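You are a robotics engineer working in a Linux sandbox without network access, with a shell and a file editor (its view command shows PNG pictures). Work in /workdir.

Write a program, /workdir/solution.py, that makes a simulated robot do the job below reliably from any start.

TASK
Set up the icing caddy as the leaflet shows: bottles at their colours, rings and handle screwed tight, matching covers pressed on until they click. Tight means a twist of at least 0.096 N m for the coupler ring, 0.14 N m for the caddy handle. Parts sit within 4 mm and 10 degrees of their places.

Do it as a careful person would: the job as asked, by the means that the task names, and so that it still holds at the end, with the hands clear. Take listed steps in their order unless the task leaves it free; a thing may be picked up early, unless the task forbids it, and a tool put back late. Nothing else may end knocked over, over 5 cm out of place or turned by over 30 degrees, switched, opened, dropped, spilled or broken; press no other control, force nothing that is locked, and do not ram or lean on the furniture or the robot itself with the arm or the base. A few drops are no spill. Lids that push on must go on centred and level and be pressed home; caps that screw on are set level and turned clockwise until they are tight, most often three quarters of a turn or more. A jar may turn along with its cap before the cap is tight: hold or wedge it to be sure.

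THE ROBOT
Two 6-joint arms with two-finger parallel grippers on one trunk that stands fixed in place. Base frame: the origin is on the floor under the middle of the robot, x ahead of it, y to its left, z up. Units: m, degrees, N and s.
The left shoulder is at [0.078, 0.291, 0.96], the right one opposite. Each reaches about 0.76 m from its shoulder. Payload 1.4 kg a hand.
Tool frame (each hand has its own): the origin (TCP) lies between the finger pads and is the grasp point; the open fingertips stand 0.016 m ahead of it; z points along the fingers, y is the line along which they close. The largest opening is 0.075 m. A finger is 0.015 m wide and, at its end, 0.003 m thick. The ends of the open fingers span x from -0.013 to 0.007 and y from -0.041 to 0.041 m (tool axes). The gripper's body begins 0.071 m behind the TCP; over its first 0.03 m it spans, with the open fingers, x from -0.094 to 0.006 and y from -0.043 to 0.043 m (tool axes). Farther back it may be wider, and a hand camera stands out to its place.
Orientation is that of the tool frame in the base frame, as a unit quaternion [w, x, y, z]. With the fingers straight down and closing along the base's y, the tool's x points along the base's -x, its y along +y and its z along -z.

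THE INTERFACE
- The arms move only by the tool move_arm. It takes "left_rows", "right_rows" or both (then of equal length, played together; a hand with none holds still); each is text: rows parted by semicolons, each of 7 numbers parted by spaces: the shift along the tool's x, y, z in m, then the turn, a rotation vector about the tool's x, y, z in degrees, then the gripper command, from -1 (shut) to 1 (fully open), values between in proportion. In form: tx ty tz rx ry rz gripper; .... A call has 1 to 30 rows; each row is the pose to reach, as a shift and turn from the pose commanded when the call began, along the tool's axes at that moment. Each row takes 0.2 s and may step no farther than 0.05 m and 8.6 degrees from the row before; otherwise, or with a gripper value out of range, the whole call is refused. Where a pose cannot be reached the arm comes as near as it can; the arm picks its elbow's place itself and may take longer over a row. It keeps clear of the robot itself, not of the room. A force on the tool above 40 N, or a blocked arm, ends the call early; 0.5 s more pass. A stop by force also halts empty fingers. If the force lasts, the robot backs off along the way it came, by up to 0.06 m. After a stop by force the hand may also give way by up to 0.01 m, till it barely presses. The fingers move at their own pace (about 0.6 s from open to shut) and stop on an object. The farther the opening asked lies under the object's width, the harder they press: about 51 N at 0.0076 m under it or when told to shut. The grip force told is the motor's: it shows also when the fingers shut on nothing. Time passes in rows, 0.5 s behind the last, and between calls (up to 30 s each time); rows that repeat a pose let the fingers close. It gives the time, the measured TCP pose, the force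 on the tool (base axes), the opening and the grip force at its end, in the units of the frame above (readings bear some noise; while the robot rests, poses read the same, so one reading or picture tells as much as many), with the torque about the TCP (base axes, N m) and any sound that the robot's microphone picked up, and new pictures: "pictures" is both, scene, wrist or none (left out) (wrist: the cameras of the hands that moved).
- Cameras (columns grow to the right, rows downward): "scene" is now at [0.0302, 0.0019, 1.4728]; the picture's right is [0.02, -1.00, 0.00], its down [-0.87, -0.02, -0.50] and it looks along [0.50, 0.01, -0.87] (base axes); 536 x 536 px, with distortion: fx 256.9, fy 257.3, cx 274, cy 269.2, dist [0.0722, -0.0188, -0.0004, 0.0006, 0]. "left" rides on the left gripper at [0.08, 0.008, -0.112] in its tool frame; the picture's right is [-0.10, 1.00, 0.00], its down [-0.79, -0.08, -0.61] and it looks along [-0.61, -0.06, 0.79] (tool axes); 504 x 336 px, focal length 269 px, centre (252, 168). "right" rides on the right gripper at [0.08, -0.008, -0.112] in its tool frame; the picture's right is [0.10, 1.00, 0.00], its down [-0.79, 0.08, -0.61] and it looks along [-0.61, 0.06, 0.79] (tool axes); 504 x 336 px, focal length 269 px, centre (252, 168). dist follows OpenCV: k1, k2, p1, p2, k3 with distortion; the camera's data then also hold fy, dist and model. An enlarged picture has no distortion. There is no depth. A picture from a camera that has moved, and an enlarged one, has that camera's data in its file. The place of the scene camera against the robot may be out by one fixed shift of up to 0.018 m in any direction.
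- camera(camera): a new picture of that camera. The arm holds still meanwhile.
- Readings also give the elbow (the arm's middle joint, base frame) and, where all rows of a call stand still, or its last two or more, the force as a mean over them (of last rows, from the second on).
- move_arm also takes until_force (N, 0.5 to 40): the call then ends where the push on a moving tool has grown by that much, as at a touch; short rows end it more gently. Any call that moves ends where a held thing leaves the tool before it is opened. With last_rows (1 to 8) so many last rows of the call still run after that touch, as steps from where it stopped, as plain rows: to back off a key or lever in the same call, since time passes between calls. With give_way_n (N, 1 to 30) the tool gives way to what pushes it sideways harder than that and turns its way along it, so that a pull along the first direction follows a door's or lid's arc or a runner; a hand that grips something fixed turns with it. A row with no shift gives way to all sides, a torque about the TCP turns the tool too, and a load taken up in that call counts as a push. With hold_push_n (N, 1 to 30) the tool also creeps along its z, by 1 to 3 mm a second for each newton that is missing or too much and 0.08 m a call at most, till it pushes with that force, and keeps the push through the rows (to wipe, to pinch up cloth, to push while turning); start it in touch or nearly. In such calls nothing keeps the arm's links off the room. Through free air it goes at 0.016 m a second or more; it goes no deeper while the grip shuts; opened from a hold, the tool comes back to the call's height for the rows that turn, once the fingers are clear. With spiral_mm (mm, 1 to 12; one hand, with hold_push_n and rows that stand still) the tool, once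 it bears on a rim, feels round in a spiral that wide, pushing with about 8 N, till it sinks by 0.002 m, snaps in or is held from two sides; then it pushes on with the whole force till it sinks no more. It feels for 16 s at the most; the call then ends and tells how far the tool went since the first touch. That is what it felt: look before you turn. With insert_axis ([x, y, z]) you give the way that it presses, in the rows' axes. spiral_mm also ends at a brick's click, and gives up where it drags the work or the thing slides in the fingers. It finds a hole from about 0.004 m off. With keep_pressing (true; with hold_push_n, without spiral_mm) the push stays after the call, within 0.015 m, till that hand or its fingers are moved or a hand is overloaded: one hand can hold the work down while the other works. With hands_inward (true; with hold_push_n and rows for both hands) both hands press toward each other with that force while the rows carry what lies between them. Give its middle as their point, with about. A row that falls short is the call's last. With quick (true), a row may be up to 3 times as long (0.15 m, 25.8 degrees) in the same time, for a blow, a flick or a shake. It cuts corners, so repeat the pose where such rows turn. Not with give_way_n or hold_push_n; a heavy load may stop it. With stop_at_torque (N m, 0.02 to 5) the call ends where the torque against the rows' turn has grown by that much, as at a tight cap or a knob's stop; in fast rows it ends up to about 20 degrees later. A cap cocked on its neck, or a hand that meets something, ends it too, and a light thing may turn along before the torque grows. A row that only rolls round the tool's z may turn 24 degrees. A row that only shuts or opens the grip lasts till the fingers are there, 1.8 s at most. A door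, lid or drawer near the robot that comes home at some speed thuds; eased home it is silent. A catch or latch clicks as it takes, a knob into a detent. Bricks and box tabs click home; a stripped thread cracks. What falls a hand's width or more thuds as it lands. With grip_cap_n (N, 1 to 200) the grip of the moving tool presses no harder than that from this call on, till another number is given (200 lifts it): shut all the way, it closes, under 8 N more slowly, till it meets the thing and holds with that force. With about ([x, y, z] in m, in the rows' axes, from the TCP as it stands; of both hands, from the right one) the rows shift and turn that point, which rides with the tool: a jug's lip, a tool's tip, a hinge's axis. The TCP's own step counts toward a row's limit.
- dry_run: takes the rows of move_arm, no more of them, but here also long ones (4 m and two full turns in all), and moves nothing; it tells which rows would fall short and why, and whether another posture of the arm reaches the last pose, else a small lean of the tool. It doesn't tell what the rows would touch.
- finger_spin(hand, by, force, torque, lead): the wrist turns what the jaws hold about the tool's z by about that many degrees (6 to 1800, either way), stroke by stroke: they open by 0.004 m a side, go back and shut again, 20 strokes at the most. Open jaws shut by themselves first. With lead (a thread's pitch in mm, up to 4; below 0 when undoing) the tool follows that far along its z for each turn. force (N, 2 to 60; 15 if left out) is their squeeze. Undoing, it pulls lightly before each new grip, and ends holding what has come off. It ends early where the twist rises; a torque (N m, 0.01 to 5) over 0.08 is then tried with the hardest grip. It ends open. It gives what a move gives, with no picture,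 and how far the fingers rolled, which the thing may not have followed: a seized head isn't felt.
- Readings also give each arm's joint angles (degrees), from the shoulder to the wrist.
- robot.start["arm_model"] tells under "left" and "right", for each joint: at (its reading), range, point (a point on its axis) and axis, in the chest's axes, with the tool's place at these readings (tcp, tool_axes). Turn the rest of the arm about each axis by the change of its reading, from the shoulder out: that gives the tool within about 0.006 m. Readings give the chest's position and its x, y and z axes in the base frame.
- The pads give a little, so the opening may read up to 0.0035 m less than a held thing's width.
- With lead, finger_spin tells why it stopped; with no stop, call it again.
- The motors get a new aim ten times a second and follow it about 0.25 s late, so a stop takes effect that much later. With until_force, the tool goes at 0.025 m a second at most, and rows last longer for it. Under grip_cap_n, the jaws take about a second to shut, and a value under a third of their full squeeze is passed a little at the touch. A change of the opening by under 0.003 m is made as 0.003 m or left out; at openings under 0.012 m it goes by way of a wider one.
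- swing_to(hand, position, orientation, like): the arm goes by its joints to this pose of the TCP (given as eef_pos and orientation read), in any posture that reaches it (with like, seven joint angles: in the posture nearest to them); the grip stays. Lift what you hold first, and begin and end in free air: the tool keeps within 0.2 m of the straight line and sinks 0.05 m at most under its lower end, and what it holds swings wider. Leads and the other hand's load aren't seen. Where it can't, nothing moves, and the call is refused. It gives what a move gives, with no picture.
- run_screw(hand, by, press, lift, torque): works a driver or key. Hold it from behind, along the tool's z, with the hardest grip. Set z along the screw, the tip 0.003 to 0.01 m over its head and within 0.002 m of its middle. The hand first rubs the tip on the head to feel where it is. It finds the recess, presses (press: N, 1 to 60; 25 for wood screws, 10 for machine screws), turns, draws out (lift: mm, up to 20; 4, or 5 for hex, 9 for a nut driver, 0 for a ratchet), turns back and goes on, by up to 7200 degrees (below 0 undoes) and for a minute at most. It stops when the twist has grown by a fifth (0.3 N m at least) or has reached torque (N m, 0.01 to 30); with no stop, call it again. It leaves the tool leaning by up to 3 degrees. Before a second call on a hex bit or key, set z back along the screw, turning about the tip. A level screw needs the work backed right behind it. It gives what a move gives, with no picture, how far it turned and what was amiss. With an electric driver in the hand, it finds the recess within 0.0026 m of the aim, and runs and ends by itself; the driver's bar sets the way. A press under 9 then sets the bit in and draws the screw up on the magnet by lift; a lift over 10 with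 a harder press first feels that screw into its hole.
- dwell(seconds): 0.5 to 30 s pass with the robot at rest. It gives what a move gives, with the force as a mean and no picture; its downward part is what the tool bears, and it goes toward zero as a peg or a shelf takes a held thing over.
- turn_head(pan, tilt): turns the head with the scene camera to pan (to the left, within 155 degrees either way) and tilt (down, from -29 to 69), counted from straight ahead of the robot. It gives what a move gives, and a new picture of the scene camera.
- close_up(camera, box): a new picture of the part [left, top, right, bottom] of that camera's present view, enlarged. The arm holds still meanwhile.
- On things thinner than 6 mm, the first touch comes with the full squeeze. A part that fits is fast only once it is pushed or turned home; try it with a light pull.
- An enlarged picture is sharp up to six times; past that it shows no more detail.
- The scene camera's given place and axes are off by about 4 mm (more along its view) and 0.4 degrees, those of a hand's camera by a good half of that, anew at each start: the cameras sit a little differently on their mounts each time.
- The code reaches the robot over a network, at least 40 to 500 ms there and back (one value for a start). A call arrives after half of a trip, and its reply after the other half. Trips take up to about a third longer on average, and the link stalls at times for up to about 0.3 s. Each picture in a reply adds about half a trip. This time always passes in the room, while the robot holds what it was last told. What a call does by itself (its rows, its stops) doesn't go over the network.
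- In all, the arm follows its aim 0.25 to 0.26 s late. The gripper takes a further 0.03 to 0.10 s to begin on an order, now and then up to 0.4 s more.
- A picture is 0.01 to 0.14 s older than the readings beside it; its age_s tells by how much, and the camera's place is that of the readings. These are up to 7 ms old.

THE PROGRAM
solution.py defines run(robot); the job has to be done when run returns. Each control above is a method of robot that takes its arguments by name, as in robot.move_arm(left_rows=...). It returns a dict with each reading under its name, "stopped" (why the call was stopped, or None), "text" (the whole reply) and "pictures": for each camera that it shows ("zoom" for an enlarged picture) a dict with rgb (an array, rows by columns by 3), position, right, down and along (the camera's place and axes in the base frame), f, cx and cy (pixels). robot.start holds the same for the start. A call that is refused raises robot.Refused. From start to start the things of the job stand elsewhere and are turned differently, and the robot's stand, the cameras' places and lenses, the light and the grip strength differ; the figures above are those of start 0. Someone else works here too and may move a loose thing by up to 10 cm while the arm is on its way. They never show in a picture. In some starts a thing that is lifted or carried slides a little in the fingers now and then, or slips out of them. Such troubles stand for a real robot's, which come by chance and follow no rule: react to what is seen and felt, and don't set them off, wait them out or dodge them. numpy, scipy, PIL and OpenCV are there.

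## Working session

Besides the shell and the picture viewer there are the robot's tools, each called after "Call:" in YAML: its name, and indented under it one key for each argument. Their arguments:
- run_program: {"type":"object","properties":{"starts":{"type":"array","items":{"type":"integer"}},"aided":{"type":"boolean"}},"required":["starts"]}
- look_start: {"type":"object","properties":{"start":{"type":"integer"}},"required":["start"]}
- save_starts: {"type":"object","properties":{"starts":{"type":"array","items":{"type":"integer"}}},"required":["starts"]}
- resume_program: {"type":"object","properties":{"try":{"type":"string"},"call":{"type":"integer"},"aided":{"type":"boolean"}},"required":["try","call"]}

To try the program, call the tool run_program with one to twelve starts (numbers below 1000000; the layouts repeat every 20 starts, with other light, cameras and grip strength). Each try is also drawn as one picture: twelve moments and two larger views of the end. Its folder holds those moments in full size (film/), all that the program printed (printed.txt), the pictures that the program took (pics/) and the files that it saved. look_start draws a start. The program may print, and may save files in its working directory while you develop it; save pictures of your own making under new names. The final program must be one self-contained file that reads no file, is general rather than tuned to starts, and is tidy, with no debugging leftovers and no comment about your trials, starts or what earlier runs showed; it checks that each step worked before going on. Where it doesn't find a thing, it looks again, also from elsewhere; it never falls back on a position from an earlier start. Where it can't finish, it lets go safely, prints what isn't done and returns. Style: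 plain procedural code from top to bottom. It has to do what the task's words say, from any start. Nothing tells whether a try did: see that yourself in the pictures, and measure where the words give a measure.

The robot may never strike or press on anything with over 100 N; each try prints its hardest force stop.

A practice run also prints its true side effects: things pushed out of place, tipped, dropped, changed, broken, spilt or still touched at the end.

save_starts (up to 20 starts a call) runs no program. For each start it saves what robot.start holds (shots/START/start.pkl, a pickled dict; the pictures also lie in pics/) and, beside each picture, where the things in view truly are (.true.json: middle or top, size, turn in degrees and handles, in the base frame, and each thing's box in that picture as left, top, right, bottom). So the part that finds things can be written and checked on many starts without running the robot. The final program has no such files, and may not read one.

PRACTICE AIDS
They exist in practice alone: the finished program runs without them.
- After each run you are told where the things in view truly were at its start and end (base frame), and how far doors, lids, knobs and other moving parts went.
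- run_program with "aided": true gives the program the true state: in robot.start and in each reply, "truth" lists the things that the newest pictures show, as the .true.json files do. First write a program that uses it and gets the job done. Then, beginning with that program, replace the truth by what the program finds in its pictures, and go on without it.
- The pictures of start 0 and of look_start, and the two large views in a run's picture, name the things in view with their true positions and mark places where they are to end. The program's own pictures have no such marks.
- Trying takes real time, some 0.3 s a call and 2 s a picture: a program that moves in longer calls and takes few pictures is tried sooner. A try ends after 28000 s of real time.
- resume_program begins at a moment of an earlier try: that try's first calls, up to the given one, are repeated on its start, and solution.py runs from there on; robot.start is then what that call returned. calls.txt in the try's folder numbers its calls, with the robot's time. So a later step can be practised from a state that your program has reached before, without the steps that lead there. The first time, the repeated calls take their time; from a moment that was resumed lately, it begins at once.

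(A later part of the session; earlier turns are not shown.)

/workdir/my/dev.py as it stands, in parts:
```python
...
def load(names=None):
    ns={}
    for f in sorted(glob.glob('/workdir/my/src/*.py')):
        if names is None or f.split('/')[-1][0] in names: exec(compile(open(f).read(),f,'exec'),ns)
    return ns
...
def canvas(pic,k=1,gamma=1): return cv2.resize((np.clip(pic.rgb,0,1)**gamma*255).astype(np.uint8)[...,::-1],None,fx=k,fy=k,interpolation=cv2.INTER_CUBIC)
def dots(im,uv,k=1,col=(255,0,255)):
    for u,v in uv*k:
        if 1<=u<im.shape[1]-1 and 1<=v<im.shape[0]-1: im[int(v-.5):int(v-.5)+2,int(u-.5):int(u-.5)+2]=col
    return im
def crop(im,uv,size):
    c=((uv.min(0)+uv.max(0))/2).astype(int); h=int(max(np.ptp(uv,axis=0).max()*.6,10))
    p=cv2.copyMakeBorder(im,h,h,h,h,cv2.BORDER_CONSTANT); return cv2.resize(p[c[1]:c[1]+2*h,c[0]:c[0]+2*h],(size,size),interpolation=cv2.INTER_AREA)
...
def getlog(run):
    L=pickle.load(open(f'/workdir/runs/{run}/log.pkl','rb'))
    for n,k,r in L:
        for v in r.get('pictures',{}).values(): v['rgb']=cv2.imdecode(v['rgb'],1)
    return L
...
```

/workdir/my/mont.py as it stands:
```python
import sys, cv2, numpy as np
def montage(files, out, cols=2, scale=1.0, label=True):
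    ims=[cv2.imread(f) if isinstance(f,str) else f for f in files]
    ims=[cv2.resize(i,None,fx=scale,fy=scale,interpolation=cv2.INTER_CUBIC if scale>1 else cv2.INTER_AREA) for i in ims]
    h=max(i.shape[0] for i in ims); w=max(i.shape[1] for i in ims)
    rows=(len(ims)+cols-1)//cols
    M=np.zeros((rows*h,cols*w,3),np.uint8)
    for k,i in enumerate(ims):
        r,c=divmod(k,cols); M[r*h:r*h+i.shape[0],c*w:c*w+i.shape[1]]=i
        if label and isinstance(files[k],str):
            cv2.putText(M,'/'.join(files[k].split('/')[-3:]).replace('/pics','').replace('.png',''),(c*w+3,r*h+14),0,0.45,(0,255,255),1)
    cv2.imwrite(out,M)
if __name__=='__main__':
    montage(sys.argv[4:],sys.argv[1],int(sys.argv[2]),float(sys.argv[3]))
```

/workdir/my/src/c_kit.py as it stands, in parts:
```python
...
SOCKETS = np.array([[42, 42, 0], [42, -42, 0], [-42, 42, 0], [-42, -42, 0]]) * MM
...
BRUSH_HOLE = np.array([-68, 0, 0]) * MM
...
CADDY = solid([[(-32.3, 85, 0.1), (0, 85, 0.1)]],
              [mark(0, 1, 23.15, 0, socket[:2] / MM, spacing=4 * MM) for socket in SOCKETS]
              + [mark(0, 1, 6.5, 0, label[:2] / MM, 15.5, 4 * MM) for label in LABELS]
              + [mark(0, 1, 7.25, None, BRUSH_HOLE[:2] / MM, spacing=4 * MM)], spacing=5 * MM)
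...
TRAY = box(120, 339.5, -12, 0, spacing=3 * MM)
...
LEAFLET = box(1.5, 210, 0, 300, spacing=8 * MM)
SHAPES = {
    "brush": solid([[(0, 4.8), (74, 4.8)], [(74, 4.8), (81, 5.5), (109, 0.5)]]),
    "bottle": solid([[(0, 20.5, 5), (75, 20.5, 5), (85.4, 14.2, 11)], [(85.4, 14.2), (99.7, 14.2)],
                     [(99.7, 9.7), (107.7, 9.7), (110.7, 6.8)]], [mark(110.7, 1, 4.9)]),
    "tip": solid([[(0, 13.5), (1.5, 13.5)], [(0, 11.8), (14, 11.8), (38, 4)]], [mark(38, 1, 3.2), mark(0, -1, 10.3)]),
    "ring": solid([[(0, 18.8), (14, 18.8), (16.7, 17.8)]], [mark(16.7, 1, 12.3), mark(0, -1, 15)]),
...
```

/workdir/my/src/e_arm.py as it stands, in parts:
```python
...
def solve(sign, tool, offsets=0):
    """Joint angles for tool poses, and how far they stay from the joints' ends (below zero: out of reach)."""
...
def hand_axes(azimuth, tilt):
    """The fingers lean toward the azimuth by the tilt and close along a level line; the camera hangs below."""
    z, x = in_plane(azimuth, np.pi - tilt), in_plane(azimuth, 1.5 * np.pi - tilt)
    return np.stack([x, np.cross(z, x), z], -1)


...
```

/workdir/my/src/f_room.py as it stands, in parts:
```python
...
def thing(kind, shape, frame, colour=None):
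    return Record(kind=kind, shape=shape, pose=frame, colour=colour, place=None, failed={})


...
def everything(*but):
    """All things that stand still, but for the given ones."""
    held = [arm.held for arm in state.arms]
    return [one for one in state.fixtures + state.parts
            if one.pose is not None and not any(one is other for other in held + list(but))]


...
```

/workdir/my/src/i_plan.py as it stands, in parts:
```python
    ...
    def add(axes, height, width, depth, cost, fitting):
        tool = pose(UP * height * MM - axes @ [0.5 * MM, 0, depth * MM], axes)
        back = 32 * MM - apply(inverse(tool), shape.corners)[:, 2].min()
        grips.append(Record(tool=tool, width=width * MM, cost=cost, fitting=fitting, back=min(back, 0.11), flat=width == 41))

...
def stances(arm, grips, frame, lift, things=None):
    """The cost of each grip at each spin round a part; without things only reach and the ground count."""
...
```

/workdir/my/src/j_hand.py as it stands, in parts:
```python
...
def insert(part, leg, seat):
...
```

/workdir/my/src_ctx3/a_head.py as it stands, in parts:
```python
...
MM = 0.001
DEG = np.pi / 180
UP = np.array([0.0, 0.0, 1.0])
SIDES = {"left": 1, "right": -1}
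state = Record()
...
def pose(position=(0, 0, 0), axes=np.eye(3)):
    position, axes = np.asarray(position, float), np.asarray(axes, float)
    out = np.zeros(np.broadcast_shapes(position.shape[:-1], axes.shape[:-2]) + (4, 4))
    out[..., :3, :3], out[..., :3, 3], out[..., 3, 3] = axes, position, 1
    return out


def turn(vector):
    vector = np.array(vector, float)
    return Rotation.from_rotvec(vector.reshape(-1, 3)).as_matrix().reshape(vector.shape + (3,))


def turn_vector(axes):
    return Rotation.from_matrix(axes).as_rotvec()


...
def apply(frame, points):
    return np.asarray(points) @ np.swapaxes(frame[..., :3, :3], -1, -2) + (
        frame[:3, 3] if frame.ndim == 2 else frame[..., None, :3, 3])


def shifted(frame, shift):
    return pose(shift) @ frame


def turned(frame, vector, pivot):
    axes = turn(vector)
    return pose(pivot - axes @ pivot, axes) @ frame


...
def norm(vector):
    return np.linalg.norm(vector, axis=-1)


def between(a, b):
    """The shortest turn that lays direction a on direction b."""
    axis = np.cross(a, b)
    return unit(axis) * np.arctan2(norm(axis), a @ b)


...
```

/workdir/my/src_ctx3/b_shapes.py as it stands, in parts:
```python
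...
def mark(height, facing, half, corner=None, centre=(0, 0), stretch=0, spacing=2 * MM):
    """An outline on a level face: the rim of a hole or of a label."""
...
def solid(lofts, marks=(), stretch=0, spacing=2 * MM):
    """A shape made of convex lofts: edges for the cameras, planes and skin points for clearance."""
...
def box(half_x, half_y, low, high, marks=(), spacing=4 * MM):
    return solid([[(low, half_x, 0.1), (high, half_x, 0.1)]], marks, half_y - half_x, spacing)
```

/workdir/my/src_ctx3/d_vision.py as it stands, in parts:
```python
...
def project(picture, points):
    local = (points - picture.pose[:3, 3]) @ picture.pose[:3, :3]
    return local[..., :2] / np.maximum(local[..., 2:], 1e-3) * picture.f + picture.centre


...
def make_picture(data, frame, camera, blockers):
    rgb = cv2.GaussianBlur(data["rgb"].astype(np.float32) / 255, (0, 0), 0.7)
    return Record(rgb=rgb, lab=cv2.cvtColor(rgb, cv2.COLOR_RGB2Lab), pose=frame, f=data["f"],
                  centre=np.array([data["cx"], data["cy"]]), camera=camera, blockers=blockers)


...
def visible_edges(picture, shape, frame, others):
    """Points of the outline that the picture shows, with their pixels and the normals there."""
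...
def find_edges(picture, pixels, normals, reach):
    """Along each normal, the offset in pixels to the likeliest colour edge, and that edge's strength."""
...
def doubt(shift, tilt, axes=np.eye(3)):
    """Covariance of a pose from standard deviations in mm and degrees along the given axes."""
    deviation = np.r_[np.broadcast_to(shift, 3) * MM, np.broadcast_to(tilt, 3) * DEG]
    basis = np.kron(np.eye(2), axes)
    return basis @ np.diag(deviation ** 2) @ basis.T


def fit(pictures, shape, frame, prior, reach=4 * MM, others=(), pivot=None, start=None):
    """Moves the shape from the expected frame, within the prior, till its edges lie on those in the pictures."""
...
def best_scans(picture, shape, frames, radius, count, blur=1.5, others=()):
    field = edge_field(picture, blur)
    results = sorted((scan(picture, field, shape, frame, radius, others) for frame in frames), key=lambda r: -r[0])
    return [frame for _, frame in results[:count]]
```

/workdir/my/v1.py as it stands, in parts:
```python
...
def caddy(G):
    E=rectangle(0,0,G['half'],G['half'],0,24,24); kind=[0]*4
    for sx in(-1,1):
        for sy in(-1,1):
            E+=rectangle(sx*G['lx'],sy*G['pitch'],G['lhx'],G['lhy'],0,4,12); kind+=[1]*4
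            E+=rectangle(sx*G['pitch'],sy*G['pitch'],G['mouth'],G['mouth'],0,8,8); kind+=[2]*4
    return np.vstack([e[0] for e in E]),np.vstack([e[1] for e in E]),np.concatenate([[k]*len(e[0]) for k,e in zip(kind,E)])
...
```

```bash
cd /workdir && d=runs/018_start7/dbg; ls $d | grep jpg | tr '\n' ' '; python3 my/mont.py tmp/m.png 3 0.7 $d/0038_seat.jpg $d/0050_stroke.jpg $d/0105_stroke.jpg $d/0134_seat.jpg $d/0138_seat.jpg $d/0146_seat.jpg $d/0186_seat.jpg $d/0191_head.jpg $d/0026_loose.jpg
```

```text
0011_loose.jpg 0026_loose.jpg 0034_seat.jpg 0038_seat.jpg 0045_seat.jpg 0050_stroke.jpg 0055_stroke.jpg 0060_stroke.jpg 0065_stroke.jpg 0070_stroke.jpg 0075_stroke.jpg 0080_stroke.jpg 0085_stroke.jpg 0090_stroke.jpg 0095_stroke.jpg 0100_stroke.jpg 0105_stroke.jpg 0123_loose.jpg 0130_seat.jpg 0134_seat.jpg 0138_seat.jpg 0146_seat.jpg 0157_loose.jpg 0163_held.jpg 0176_loose.jpg 0181_seat.jpg 0186_seat.jpg 0190_seat.jpg 0191_head.jpg 0197_stroke.jpg 0204_stroke.jpg 0211_stroke.jpg 0218_stroke.jpg 0225_stroke.jpg 0232_stroke.jpg 0239_stroke.jpg 0246_stroke.jpg 0253_stroke.jpg 0260_stroke.jpg 
```

View /workdir/tmp/m.png

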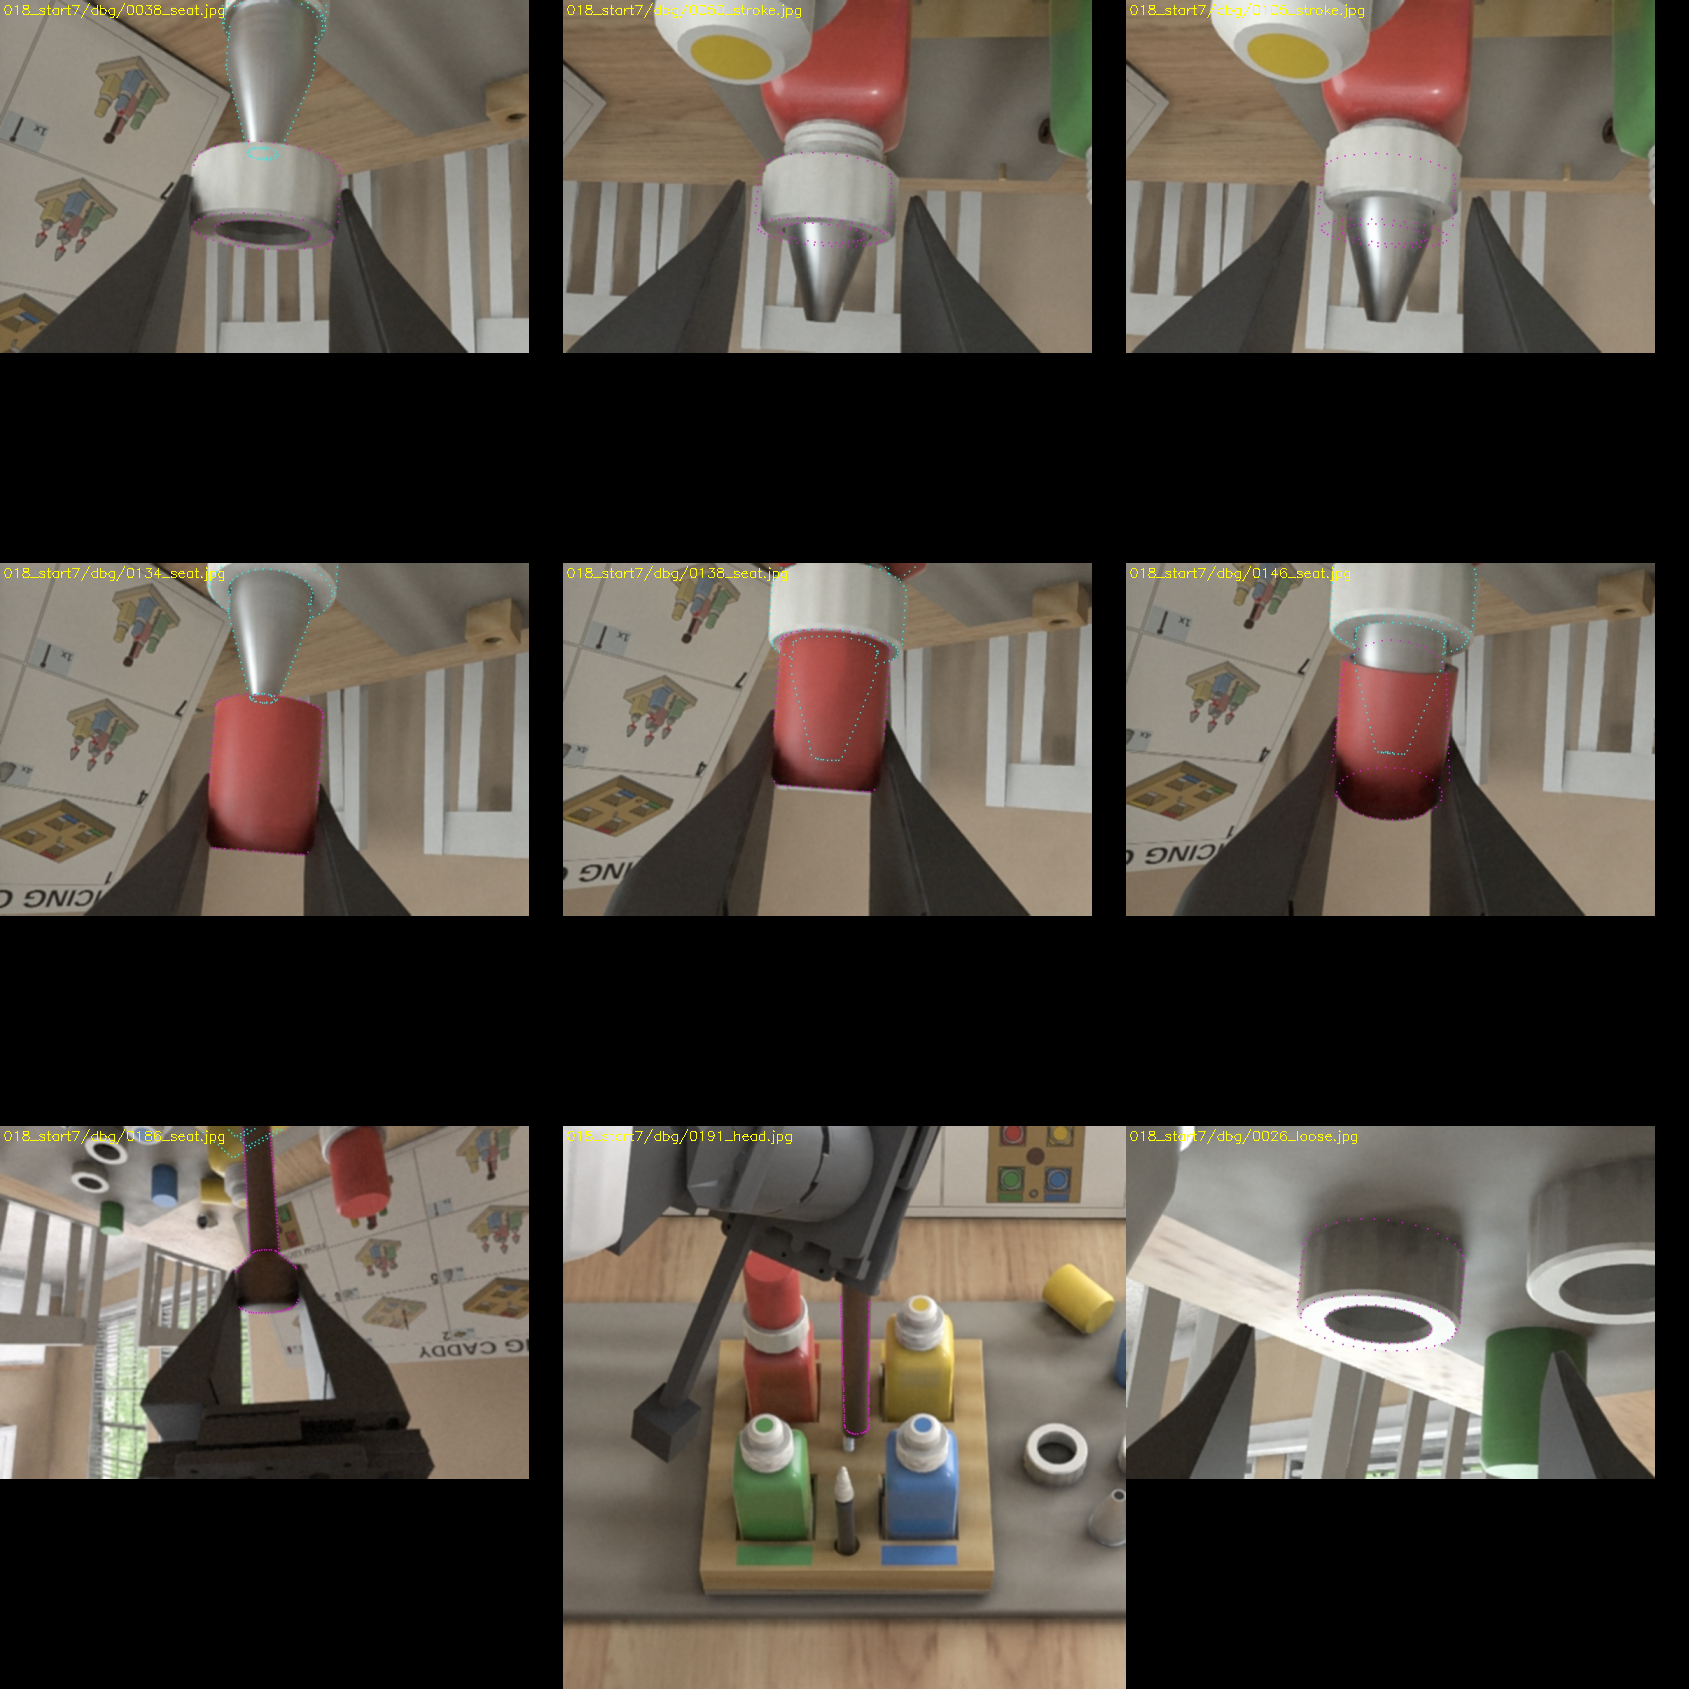

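```bash
cd /workdir
tail -3 runs/018_start7/calls.txt; sed -n '383,385p' runs/018_start7/calls.txt
cat > my/t.py <<'EOF'
import sys; sys.path.insert(0,'/workdir/my')
from dev import *
g=load(); globals().update(g); say=print; g['say']=print
def scene(cy,kinds):
    state.table=0.754; state.caddy=thing('caddy',CADDY,pose((0.475,cy,0.7983))); state.tray=thing('tray',TRAY,pose((0.5,cy,0.766)))
    state.leaflet=thing('leaflet',LEAFLET,pose((0.69,cy,0.754),turn([0,30*DEG,0])))
    state.fixtures=[state.caddy,state.tray,state.leaflet,thing("stand", box(200, 500, -300, 0, spacing=0.1), pose((-0.035, 0, 0.9)))]
    state.arms=[Record(side=s,sign=SIDES[s],model=np.zeros(21),held=None) for s in SIDES]
    state.parts=[thing('brush',SHAPES['brush'],state.caddy.pose@pose(BRUSH_HOLE-UP*.024))]
    for k,h in kinds:
        for s in SOCKETS: state.parts.append(thing(k,SHAPES[k],state.caddy.pose@pose(s+UP*(h-24.5)*MM)))
    for p in state.parts: p.place=1
def runs(ok):
    best=0
    for a in range(len(ok)):
        n=0
        while n<len(ok) and ok[(a+n)%len(ok)]: n+=1
        best=max(best,n)
    return best
if __name__=='__main__':
  g['SPINS']=pose(axes=turn(np.outer(np.arange(0,360,5)*DEG,UP)))
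  for cy in (0,0.05,0.1):
    scene(cy,[('bottle',0),('tip',99.7),('ring',88)])
    for part in state.parts[-4:]+[None]:
        if part is None:
            scene(cy,[('bottle',0),('tip',99.7),('ring',88),('cover',104)]); part=thing('handle',SHAPES['handle'],state.caddy.pose); h,w,d=150,30.6,4
        else: h,w,d=10,37.4,10
        grips=[]
        for a in range(0,61,5):
            ax=hand_axes(0,a*DEG); grips.append(Record(tool=pose(UP*h*MM-ax@[.5*MM,0,d*MM],ax),width=w*MM,back=0.005,flat=False))
        print(cy,part.kind,part.pose[:2,3].round(2),*[np.array([max(runs(c<4)-1,0)*5 for c in stances(arm,grips,part.pose,0.005,everything(part))[0]]) for arm in state.arms])
EOF
python3 my/t.py
```

```text
537 1210.6 s close_up
538 1212.0 s move_arm
539 1214.7 s move_arm
383 792.0 s move_arm
384 794.5 s move_arm
385 798.7 s move_arm
0 ring [0.52 0.04] [  0   0   0  15 115 135 140 150 150 150 150  60  55] [  0   0   0   0   0  10  75 100 115 120 125  60   0]
0 ring [ 0.52 -0.04] [  0   0   0   0   0  10  75 100 115 120 125  60   0] [  0   0   0  15 115 135 140 150 150 150 150  60  55]
0 ring [0.43 0.04] [235 230 230 220 220 205 195 190 180 180 170 160 125] [ 15   0   0 155 155 165 165 165 165 155 155  75  45]
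0 ring [ 0.43 -0.04] [ 15   0   0 155 155 165 165 165 165 155 155  75  45] [235 230 230 220 220 205 195 190 180 180 170 160 125]
0 handle [0.48 0.  ] [  0   0   0   0  40 100 120 130 135 140 140 140 145] [  0   0   0   0  40 100 120 130 135 140 140 140 145]
0.05 ring [0.52 0.09] [ 20   5 140 160 165 165 165 160 160 160 160  60  50] [  0   0   0   0   0   0   0  55  80 100 105  45   0]
0.05 ring [0.52 0.01] [  0   0   0   0  55 105 125 130 135 135 145  60   0] [  0   0   0   0   0  85 110 120 130 135 135  60  55]
0.05 ring [0.43 0.09] [235 230 230 220 220 210 205 200 190 185 180 155 120] [  0   0   0   0  60 105 120 130 135 140 145  65  35]
0.05 ring [0.43 0.01] [ 60 230 225 215 200 190 185 175 175 170 165  85  50] [ 45  85 230 200 190 180 180 170 170 170 165 160 130]
0.05 handle [0.48 0.05] [  0   0   0  85 120 135 140 145 150 150 150 150 150] [  0   0   0   0   0   0  70 100 110 120 130 130 130]
0.1 ring [0.52 0.14] [ 45  85 230 200 190 180 180 175 170 170 165  60  50] [ 0  0  0  0  0  0  0  0 25 60 80 30  0]
0.1 ring [0.52 0.06] [  0   0   0  95 135 145 155 155 155 155 155  60   0] [  0   0   0   0   0   0  55  85 105 115 120  55  50]
0.1 ring [0.43 0.14] [235 235 225 225 215 215 205 195 195 185 175 150 115] [  0   0   0   0   0   0  60  90 110 115 120  55  25]
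0.1 ring [0.43 0.06] [235 235 225 225 215 215 200 195 185 180 175  90  60] [  0   0   0  95 135 145 150 155 155 155 155 155 130]
0.1 handle [0.48 0.1 ] [  0   0  90 140 150 155 155 155 155 155 155 150 150] [  0   0   0   0   0   0   0  45  75  95 105 115 120]
```

```bash
cd /workdir && cat > my/t2.py <<'EOF'
import sys; sys.path.insert(0,'/workdir/my')
from dev import *
g=load(); globals().update(g)
import types
sys.modules['__main__'].Record=Record
out=pickle.load(open('runs/017_start7/out.pkl','rb')); L=getlog('017_start7')
views=[o for o in out if o[0]!='cal']
def pic(o): return make_picture(L[o[4]][2]['pictures']['zoom'],o[3],'hand',o[5])
if __name__=='__main__':
    ims=[]; seen=set()
    for k,o in enumerate(views):
        p=pic(o); key=tuple(o[3][:3,3].round(2))
        if key in seen: continue
        seen.add(key)
        uv=project(p,apply(o[2],SHAPES[o[0]].corners)); im=crop(canvas(p,1,.8),uv,200); cv2.putText(im,str(k),(2,12),0,.5,(0,255,255)); ims.append(im)
    montage(ims,'tmp/m.png',8)
    for o in out:
        if o[0]=='cal':
            arm=Record(sign=SIDES[o[1]],mount=None); print(o[1],len(o[2]))
EOF
python3 my/t2.py
```

```text
left 10
right 10
```

View /workdir/tmp/m.png

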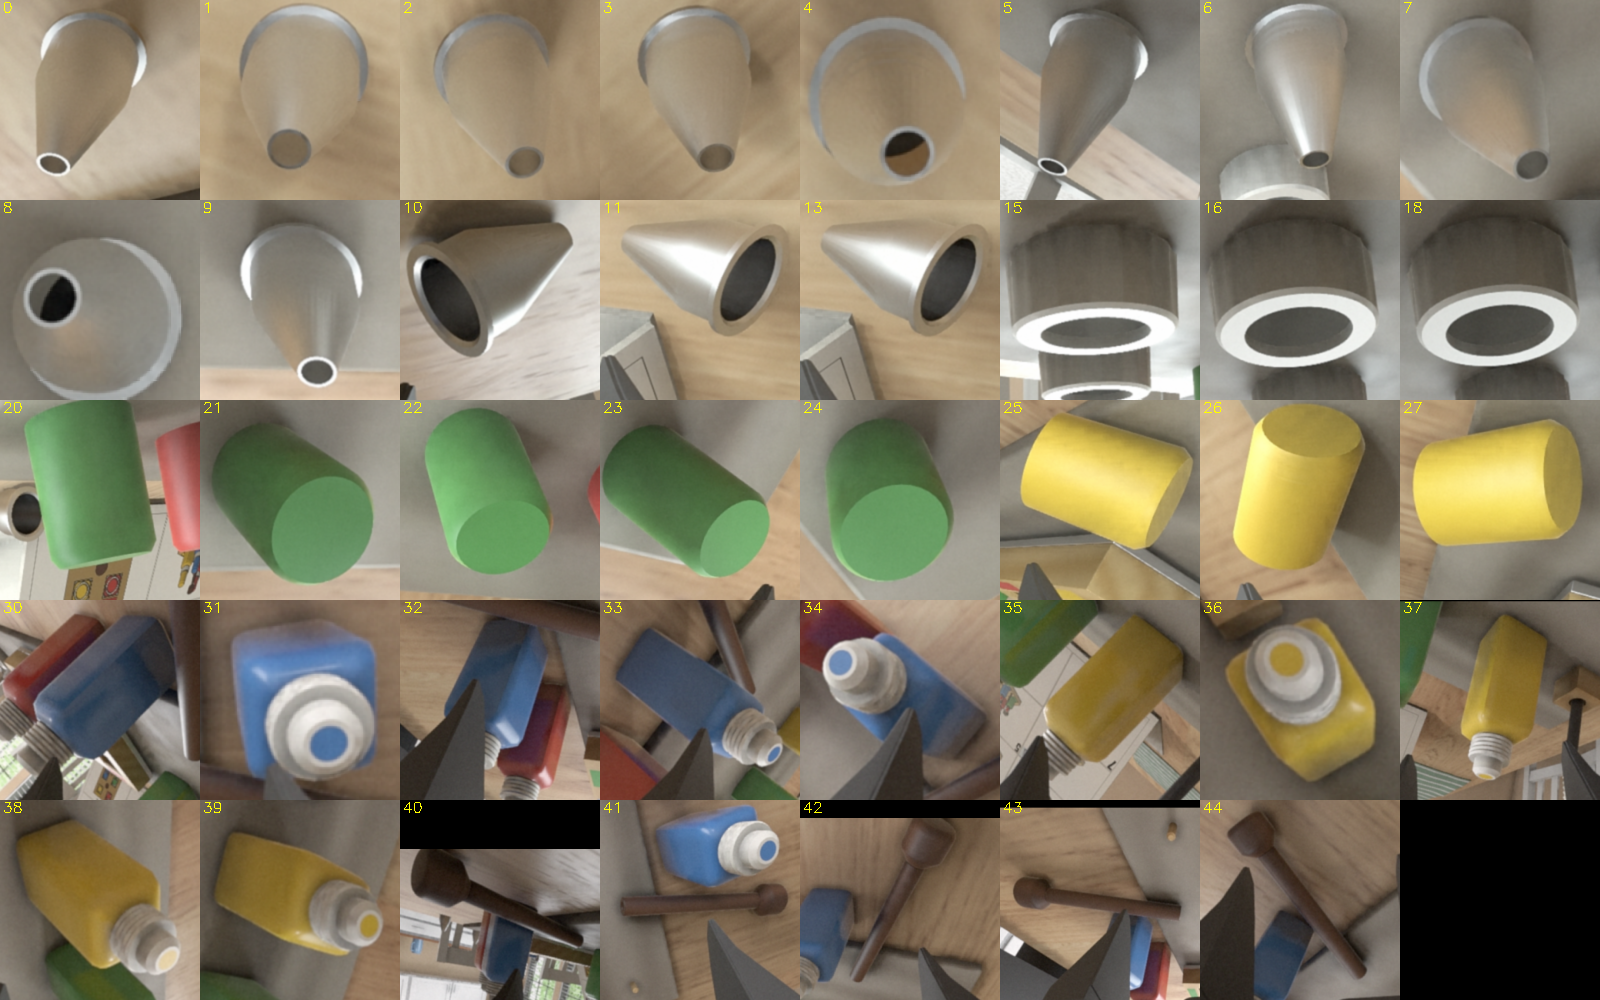

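```bash
cd /workdir && cat > my/shapefit.py <<'EOF'
import sys; sys.path.insert(0,'/workdir/my')
from t2 import *
MODELS={
 'tip':(lambda p: solid([[(0,p[0]),(p[1],p[0])],[(0,p[2]),(p[3],p[2]),(p[4],p[5])]],[mark(p[4],1,p[6]),mark(0,-1,p[7])]),[13.5,1.5,11.8,14,38,4,3.2,10.3]),
 'ring':(lambda p: solid([[(0,p[0]),(p[1],p[0]),(p[2],p[3])]],[mark(p[2],1,p[4]),mark(p[2],1,p[3])]),[18.6,15.7,16.7,17.6,12.3]),
 'cover':(lambda p: solid([[(0,p[0]),(p[1],p[0]),(p[2],p[3])]],[mark(p[2],1,p[3]),mark(0,-1,13.5)]),[15.5,37,40,13.5]),
 'bottle':(lambda p: solid([[(0,p[0],p[1]),(p[2],p[0],p[1]),(p[3],p[4],p[5])],[(p[3],p[6]),(p[7],p[6])],[(p[7],p[8]),(p[9],p[8]),(p[10],p[11])]],[mark(p[10],1,p[12])]),[20.5,5,75,85.4,14.2,11,14.2,99.7,9.7,107.7,110.7,6.8,4.9]),
 'handle':(lambda p: solid([[(0,p[0]),(p[1],p[0])],[(p[1],p[0]),(p[2],p[3]),(p[4],p[3]),(p[5],p[6]),(p[7],p[8])]]),[7.5,134,142.8,15.3,157.8,160.5,13.8,162,11])}
def refine(kind,V,show=True,pr=1.0):
    make,p0=MODELS[kind]; p0=np.array(p0,float); p=p0.copy(); n=len(p)
    ids=sorted({v[1] for v in V}); P=[pic(v) for v in V]
    shape=make(p); F=[]
    for v,q in zip(V,P):
        fr=[v[2]]+best_scans(q,shape,[v[2]],8*MM,1)
        F.append(max((fit([q],shape,v[2],doubt(2,.5 if abs(v[2][2,2])>.99 else 3)+doubt(0,[0,0,3 if kind=='bottle' else 0]),4*MM,v[6],start=f) for f in fr),key=lambda o:o.support))
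    ok=[k for k in range(len(V)) if F[k].support>0.4]; print(kind,[round(f.support,2) for f in F])
    V=[V[k] for k in ok]; P=[P[k] for k in ok]; F=[F[k].pose for k in ok]
    for reach in (2,1.5,1.2,1,.8,.8,.6,.6):
        shape=make(p); D=[(make(p+1e-4*np.eye(n)[k]).edges[:,:3]-shape.edges[:,:3])/1e-4 for k in range(n)]
        N=n+6*len(V); H=np.zeros((N,N)); b=np.zeros(N); H[:n,:n]=np.eye(n)/pr**2; b[:n]=(p0-p)/pr**2
        for i,(v,q,f) in enumerate(zip(V,P,F)):
            local,px,nm=visible_edges(q,shape,f,v[6]); idx=norm(local[:,None]-shape.edges[:,:3]).argmin(1)
            pts=apply(f,local); depth=(pts-q.pose[:3,3])@q.pose[:3,2]; sc=q.f/np.median(depth); r=max(reach*MM*sc,1.5)
            off,st=find_edges(q,px,nm,r); push=np.column_stack([nm*q.f,-((px-q.centre)*nm).sum(1)])/depth[:,None]@q.pose[:3,:3].T
            rows=np.zeros((len(px),N)); rows[:,:n]=np.column_stack([(push*(d[idx]@f[:3,:3].T)).sum(1) for d in D])
            c=apply(f,shape.middle); rows[:,n+6*i:n+6*i+6]=np.column_stack([push,np.cross(pts-c,push)])
            sp=max(r/3,.5); w=np.clip((st-.5)/1.5,0,1)/(1+(off/sp)**2)/(2*sp)**2
            H+=rows.T@(rows*w[:,None]); b+=rows.T@(off*w)
        W=np.linalg.inv(doubt(.8,.2))
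        for pid in ids:
            m=[i for i in range(len(V)) if V[i][1]==pid]
            if not m: continue
            e=np.array([np.r_[apply(F[i],shape.middle),turn_vector(F[i][:3,:3]@F[m[0]][:3,:3].T)] for i in m])
            for a,i in enumerate(m):
                s=slice(n+6*i,n+6*i+6); b[s]-=W@(e[a]-e.mean(0))
                for j in m: H[s,n+6*j:n+6*j+6]+=W*((i==j)-1/len(m))
                up=abs(V[i][2][2,2])>.99; T=np.linalg.inv(doubt(50,[.2,.2,5] if up else 5)); H[s,s]+=T; b[s]-=T@np.r_[0,0,0,turn_vector(F[i][:3,:3]@V[i][2][:3,:3].T) if not up else between(UP,F[i][:3,2])]
        x=np.linalg.solve(H,b); p+=x[:n]
        F=[shifted(turned(f,x[n+6*i+3:n+6*i+6],apply(f,shape.middle)),x[n+6*i:n+6*i+3]) for i,f in enumerate(F)]
    print(' was',p0,'\n now',p.round(2),'\n sd ',np.sqrt(np.diag(np.linalg.inv(H))[:n]).round(2))
    for pid in ids:
        m=[i for i in range(len(V)) if V[i][1]==pid]
        if m: e=np.array([F[i][:3,3] for i in m])*1000; print('  foot',e.mean(0).round(1),'sd',e.std(0).round(2),'survey',(V[m[0]][2][:3,3]*1000).round(1))
    ims=[]
    for q,f in zip(P,F):
        uv=visible_edges(q,make(p),f,[])[1]; ims.append(crop(dots(canvas(q,2,.8),uv,2),uv*2,330))
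    return ims
if __name__=='__main__':
    seen=set(); U=[]
    for o in views:
        key=tuple(o[3][:3,3].round(2))
        if key not in seen: seen.add(key); U.append(o)
    ims=[]
    for kind in sys.argv[1:]:
        r=refine(kind,[v for v in U if v[0]==kind]); ims+=[r[int(k)] for k in np.linspace(0,len(r)-1,3 if kind=='ring' else 4 if kind=='tip' else 3)]
    montage(ims,'tmp/m.png',4)
EOF
python3 my/shapefit.py tip ring cover bottle handle
```

```text
tip [np.float64(0.79), np.float64(0.73), np.float64(0.63), np.float64(0.66), np.float64(0.72), np.float64(0.74), np.float64(0.59), np.float64(0.62), np.float64(0.78), np.float64(0.73), np.float64(0.56), np.float64(0.54), np.float64(0.5)]
 was [13.5  1.5 11.8 14.  38.   4.   3.2 10.3] 
 now [13.81  0.12 11.91 12.1  36.51  3.88  3.41 10.21] 
 sd  [0.04 0.14 0.04 0.21 0.12 0.04 0.08 0.11]
  foot [ 328.7 -214.8  760.7] sd [0.71 0.48 0.19] survey [ 329.4 -213.   761.4]
  foot [ 421.5 -292.9  772. ] sd [0.73 0.3  0.32] survey [ 422.  -290.   773.5]
  foot [ 674.8 -225.1  772. ] sd [0.24 0.32 0.12] survey [ 674.3 -221.8  776.9]
ring [np.float64(0.79), np.float64(0.81), np.float64(0.8)]
 was [18.6 15.7 16.7 17.6 12.3] 
 now [18.88 15.29 16.46 17.93 12.45] 
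 sd  [0.37 0.42 0.33 0.35 0.25]
  foot [ 446.4 -230.1  771.7] sd [0.23 0.18 0.15] survey [ 447.7 -229.9  773.5]
cover [np.float64(0.78), np.float64(0.78), np.float64(0.8), np.float64(0.82), np.float64(0.79), np.float64(0.85), np.float64(0.84), np.float64(0.84)]Traceback (most recent call last):
  File "/workdir/my/shapefit.py", line 55, in <module>
    r=refine(kind,[v for v in U if v[0]==kind]); ims+=[r[int(k)] for k in np.linspace(0,len(r)-1,3 if kind=='ring' else 4 if kind=='tip' else 3)]
  File "/workdir/my/shapefit.py", line 19, in refine
    shape=make(p); D=[(make(p+1e-4*np.eye(n)[k]).edges[:,:3]-shape.edges[:,:3])/1e-4 for k in range(n)]
                       ~~~~~~~~~~~~~~~~~~~~~~~~~~~~~~~~~~~~~^~~~~~~~~~~~~~~~~~
ValueError: operands could not be broadcast together with shapes (1040,3) (1000,3) 
```

View /workdir/tmp/m.png

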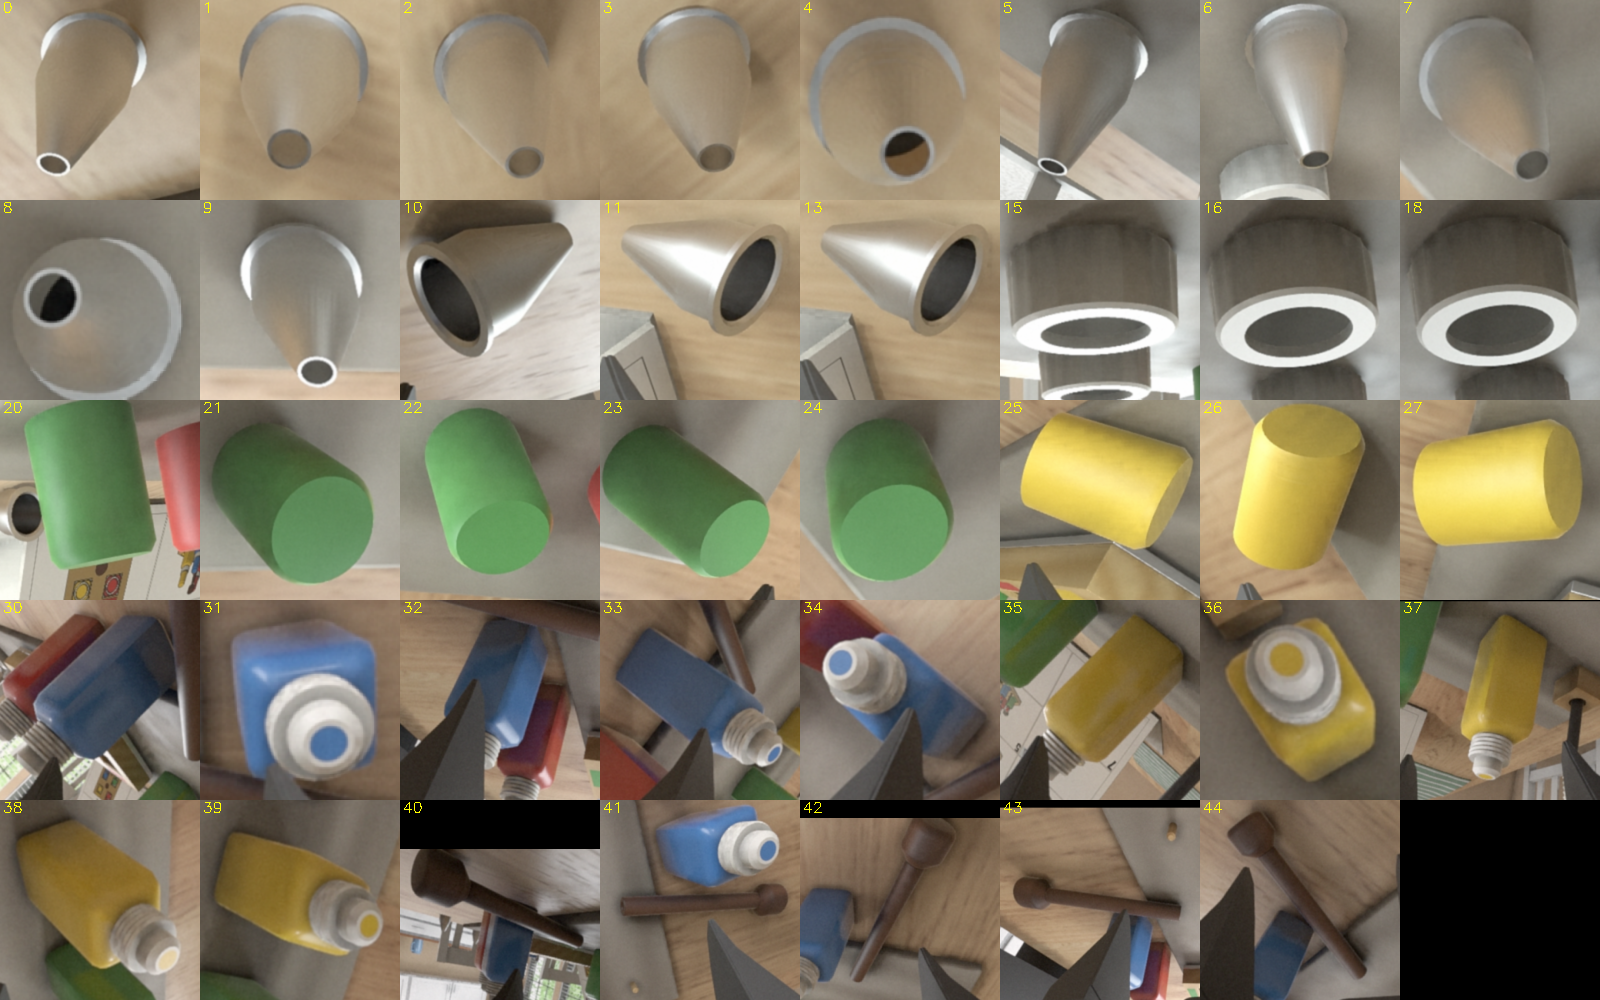

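```bash
cd /workdir && python3 - <<'EOF'
s=open('my/shapefit.py').read()
s=s.replace("p0=np.array(p0,float);","p0=np.array(p0,float)+0.00137*np.arange(1,len(p0)+1);").replace("1e-4*np.eye","1e-7*np.eye").replace("/1e-4 for","/1e-7 for").replace("[round(f.support,2) for f in F]","np.array([f.support for f in F]).round(2)")
s=s.replace("""lambda p: solid([[(0,p[0]),(p[1],p[0])],[(0,p[2]),(p[3],p[2]),(p[4],p[5])]],[mark(p[4],1,p[6]),mark(0,-1,p[7])])""","""lambda p: solid([[(p[1],p[2]),(p[3],p[2]),(p[4],p[5])]],[mark(p[1],1,p[0]),mark(0,-1,p[0]),mark(p[4],1,p[6]),mark(0,-1,p[7])])""")
open('my/shapefit.py','w').write(s)
EOF
python3 my/shapefit.py tip ring cover bottle handle
```

```text
tip [0.81 0.73 0.66 0.68 0.72 0.77 0.59 0.62 0.79 0.72 0.64 0.56 0.55]
 was [13.5014  1.5027 11.8041 14.0055 38.0069  4.0082  3.2096 10.311 ] 
 now [13.8   1.73 11.93 13.25 37.84  3.88  3.52 10.87] 
 sd  [0.04 0.1  0.04 0.21 0.15 0.04 0.11 0.13]
  foot [ 328.5 -214.9  759.6] sd [0.76 0.4  0.23] survey [ 329.4 -213.   761.4]
  foot [ 421.3 -292.8  770.7] sd [0.76 0.21 0.37] survey [ 422.  -290.   773.5]
  foot [ 674.8 -224.6  771.6] sd [0.37 0.08 0.35] survey [ 674.3 -221.8  776.9]
ring [0.79 0.81 0.8 ]
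 was [18.6014 15.7027 16.7041 17.6055 12.3069] 
 now [18.89 15.31 16.47 17.93 12.45] 
 sd  [0.37 0.44 0.33 0.35 0.25]
  foot [ 446.4 -230.1  771.7] sd [0.22 0.17 0.15] survey [ 447.7 -229.9  773.5]
cover [0.81 0.78 0.8  0.82 0.79 0.85 0.84 0.84]
 was [15.5014 37.0027 40.0041 13.5055] 
 now [15.52 37.02 40.04 13.55] 
 sd  [0.05 0.24 0.18 0.06]
  foot [ 631.3 -125.1  784.1] sd [0.44 0.44 0.35] survey [ 629.4 -122.8  788.9]
  foot [ 562.5 -293.4  768.7] sd [0.15 0.21 0.16] survey [ 562.1 -290.7  773.5]
bottle [0.72 0.73 0.73 0.67 0.63 0.66 0.71 0.69 0.69 0.71]
 was [ 20.5014   5.0027  75.0041  85.4055  14.2068  11.0082  14.2096  99.711    9.7123 107.7137 110.7151   6.8164   4.9178] 
 now [ 20.35   5.63  74.22  84.74  14.33  11.15  14.38  98.56   9.62 106.74 109.6    6.46   4.88] 
 sd  [0.06 0.18 0.24 0.21 0.08 0.6  0.04 0.22 0.04 0.26 0.24 0.19 0.05]
  foot [538.  249.5 771.8] sd [0.34 0.66 0.47] survey [538.8 247.7 773.6]
  foot [351.4 206.  761.2] sd [0.51 0.58 0.58] survey [354.  205.9 761.6]
handle [0.51 0.59 0.52 0.67 0.61]
 was [  7.5014 134.0027 142.8041  15.3055 157.8068 160.5082  13.8096 162.011   11.0123] 
 now [  7.4  134.52 142.78  15.24 158.01 160.48  14.64 162.27  11.91] 
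 sd  [0.03 0.29 0.33 0.07 0.8  0.44 0.31 0.35 0.52]
  foot [419.2 236.8 780. ] sd [0.59 0.4  0.54] survey [422.1 235.9 782.2]
```

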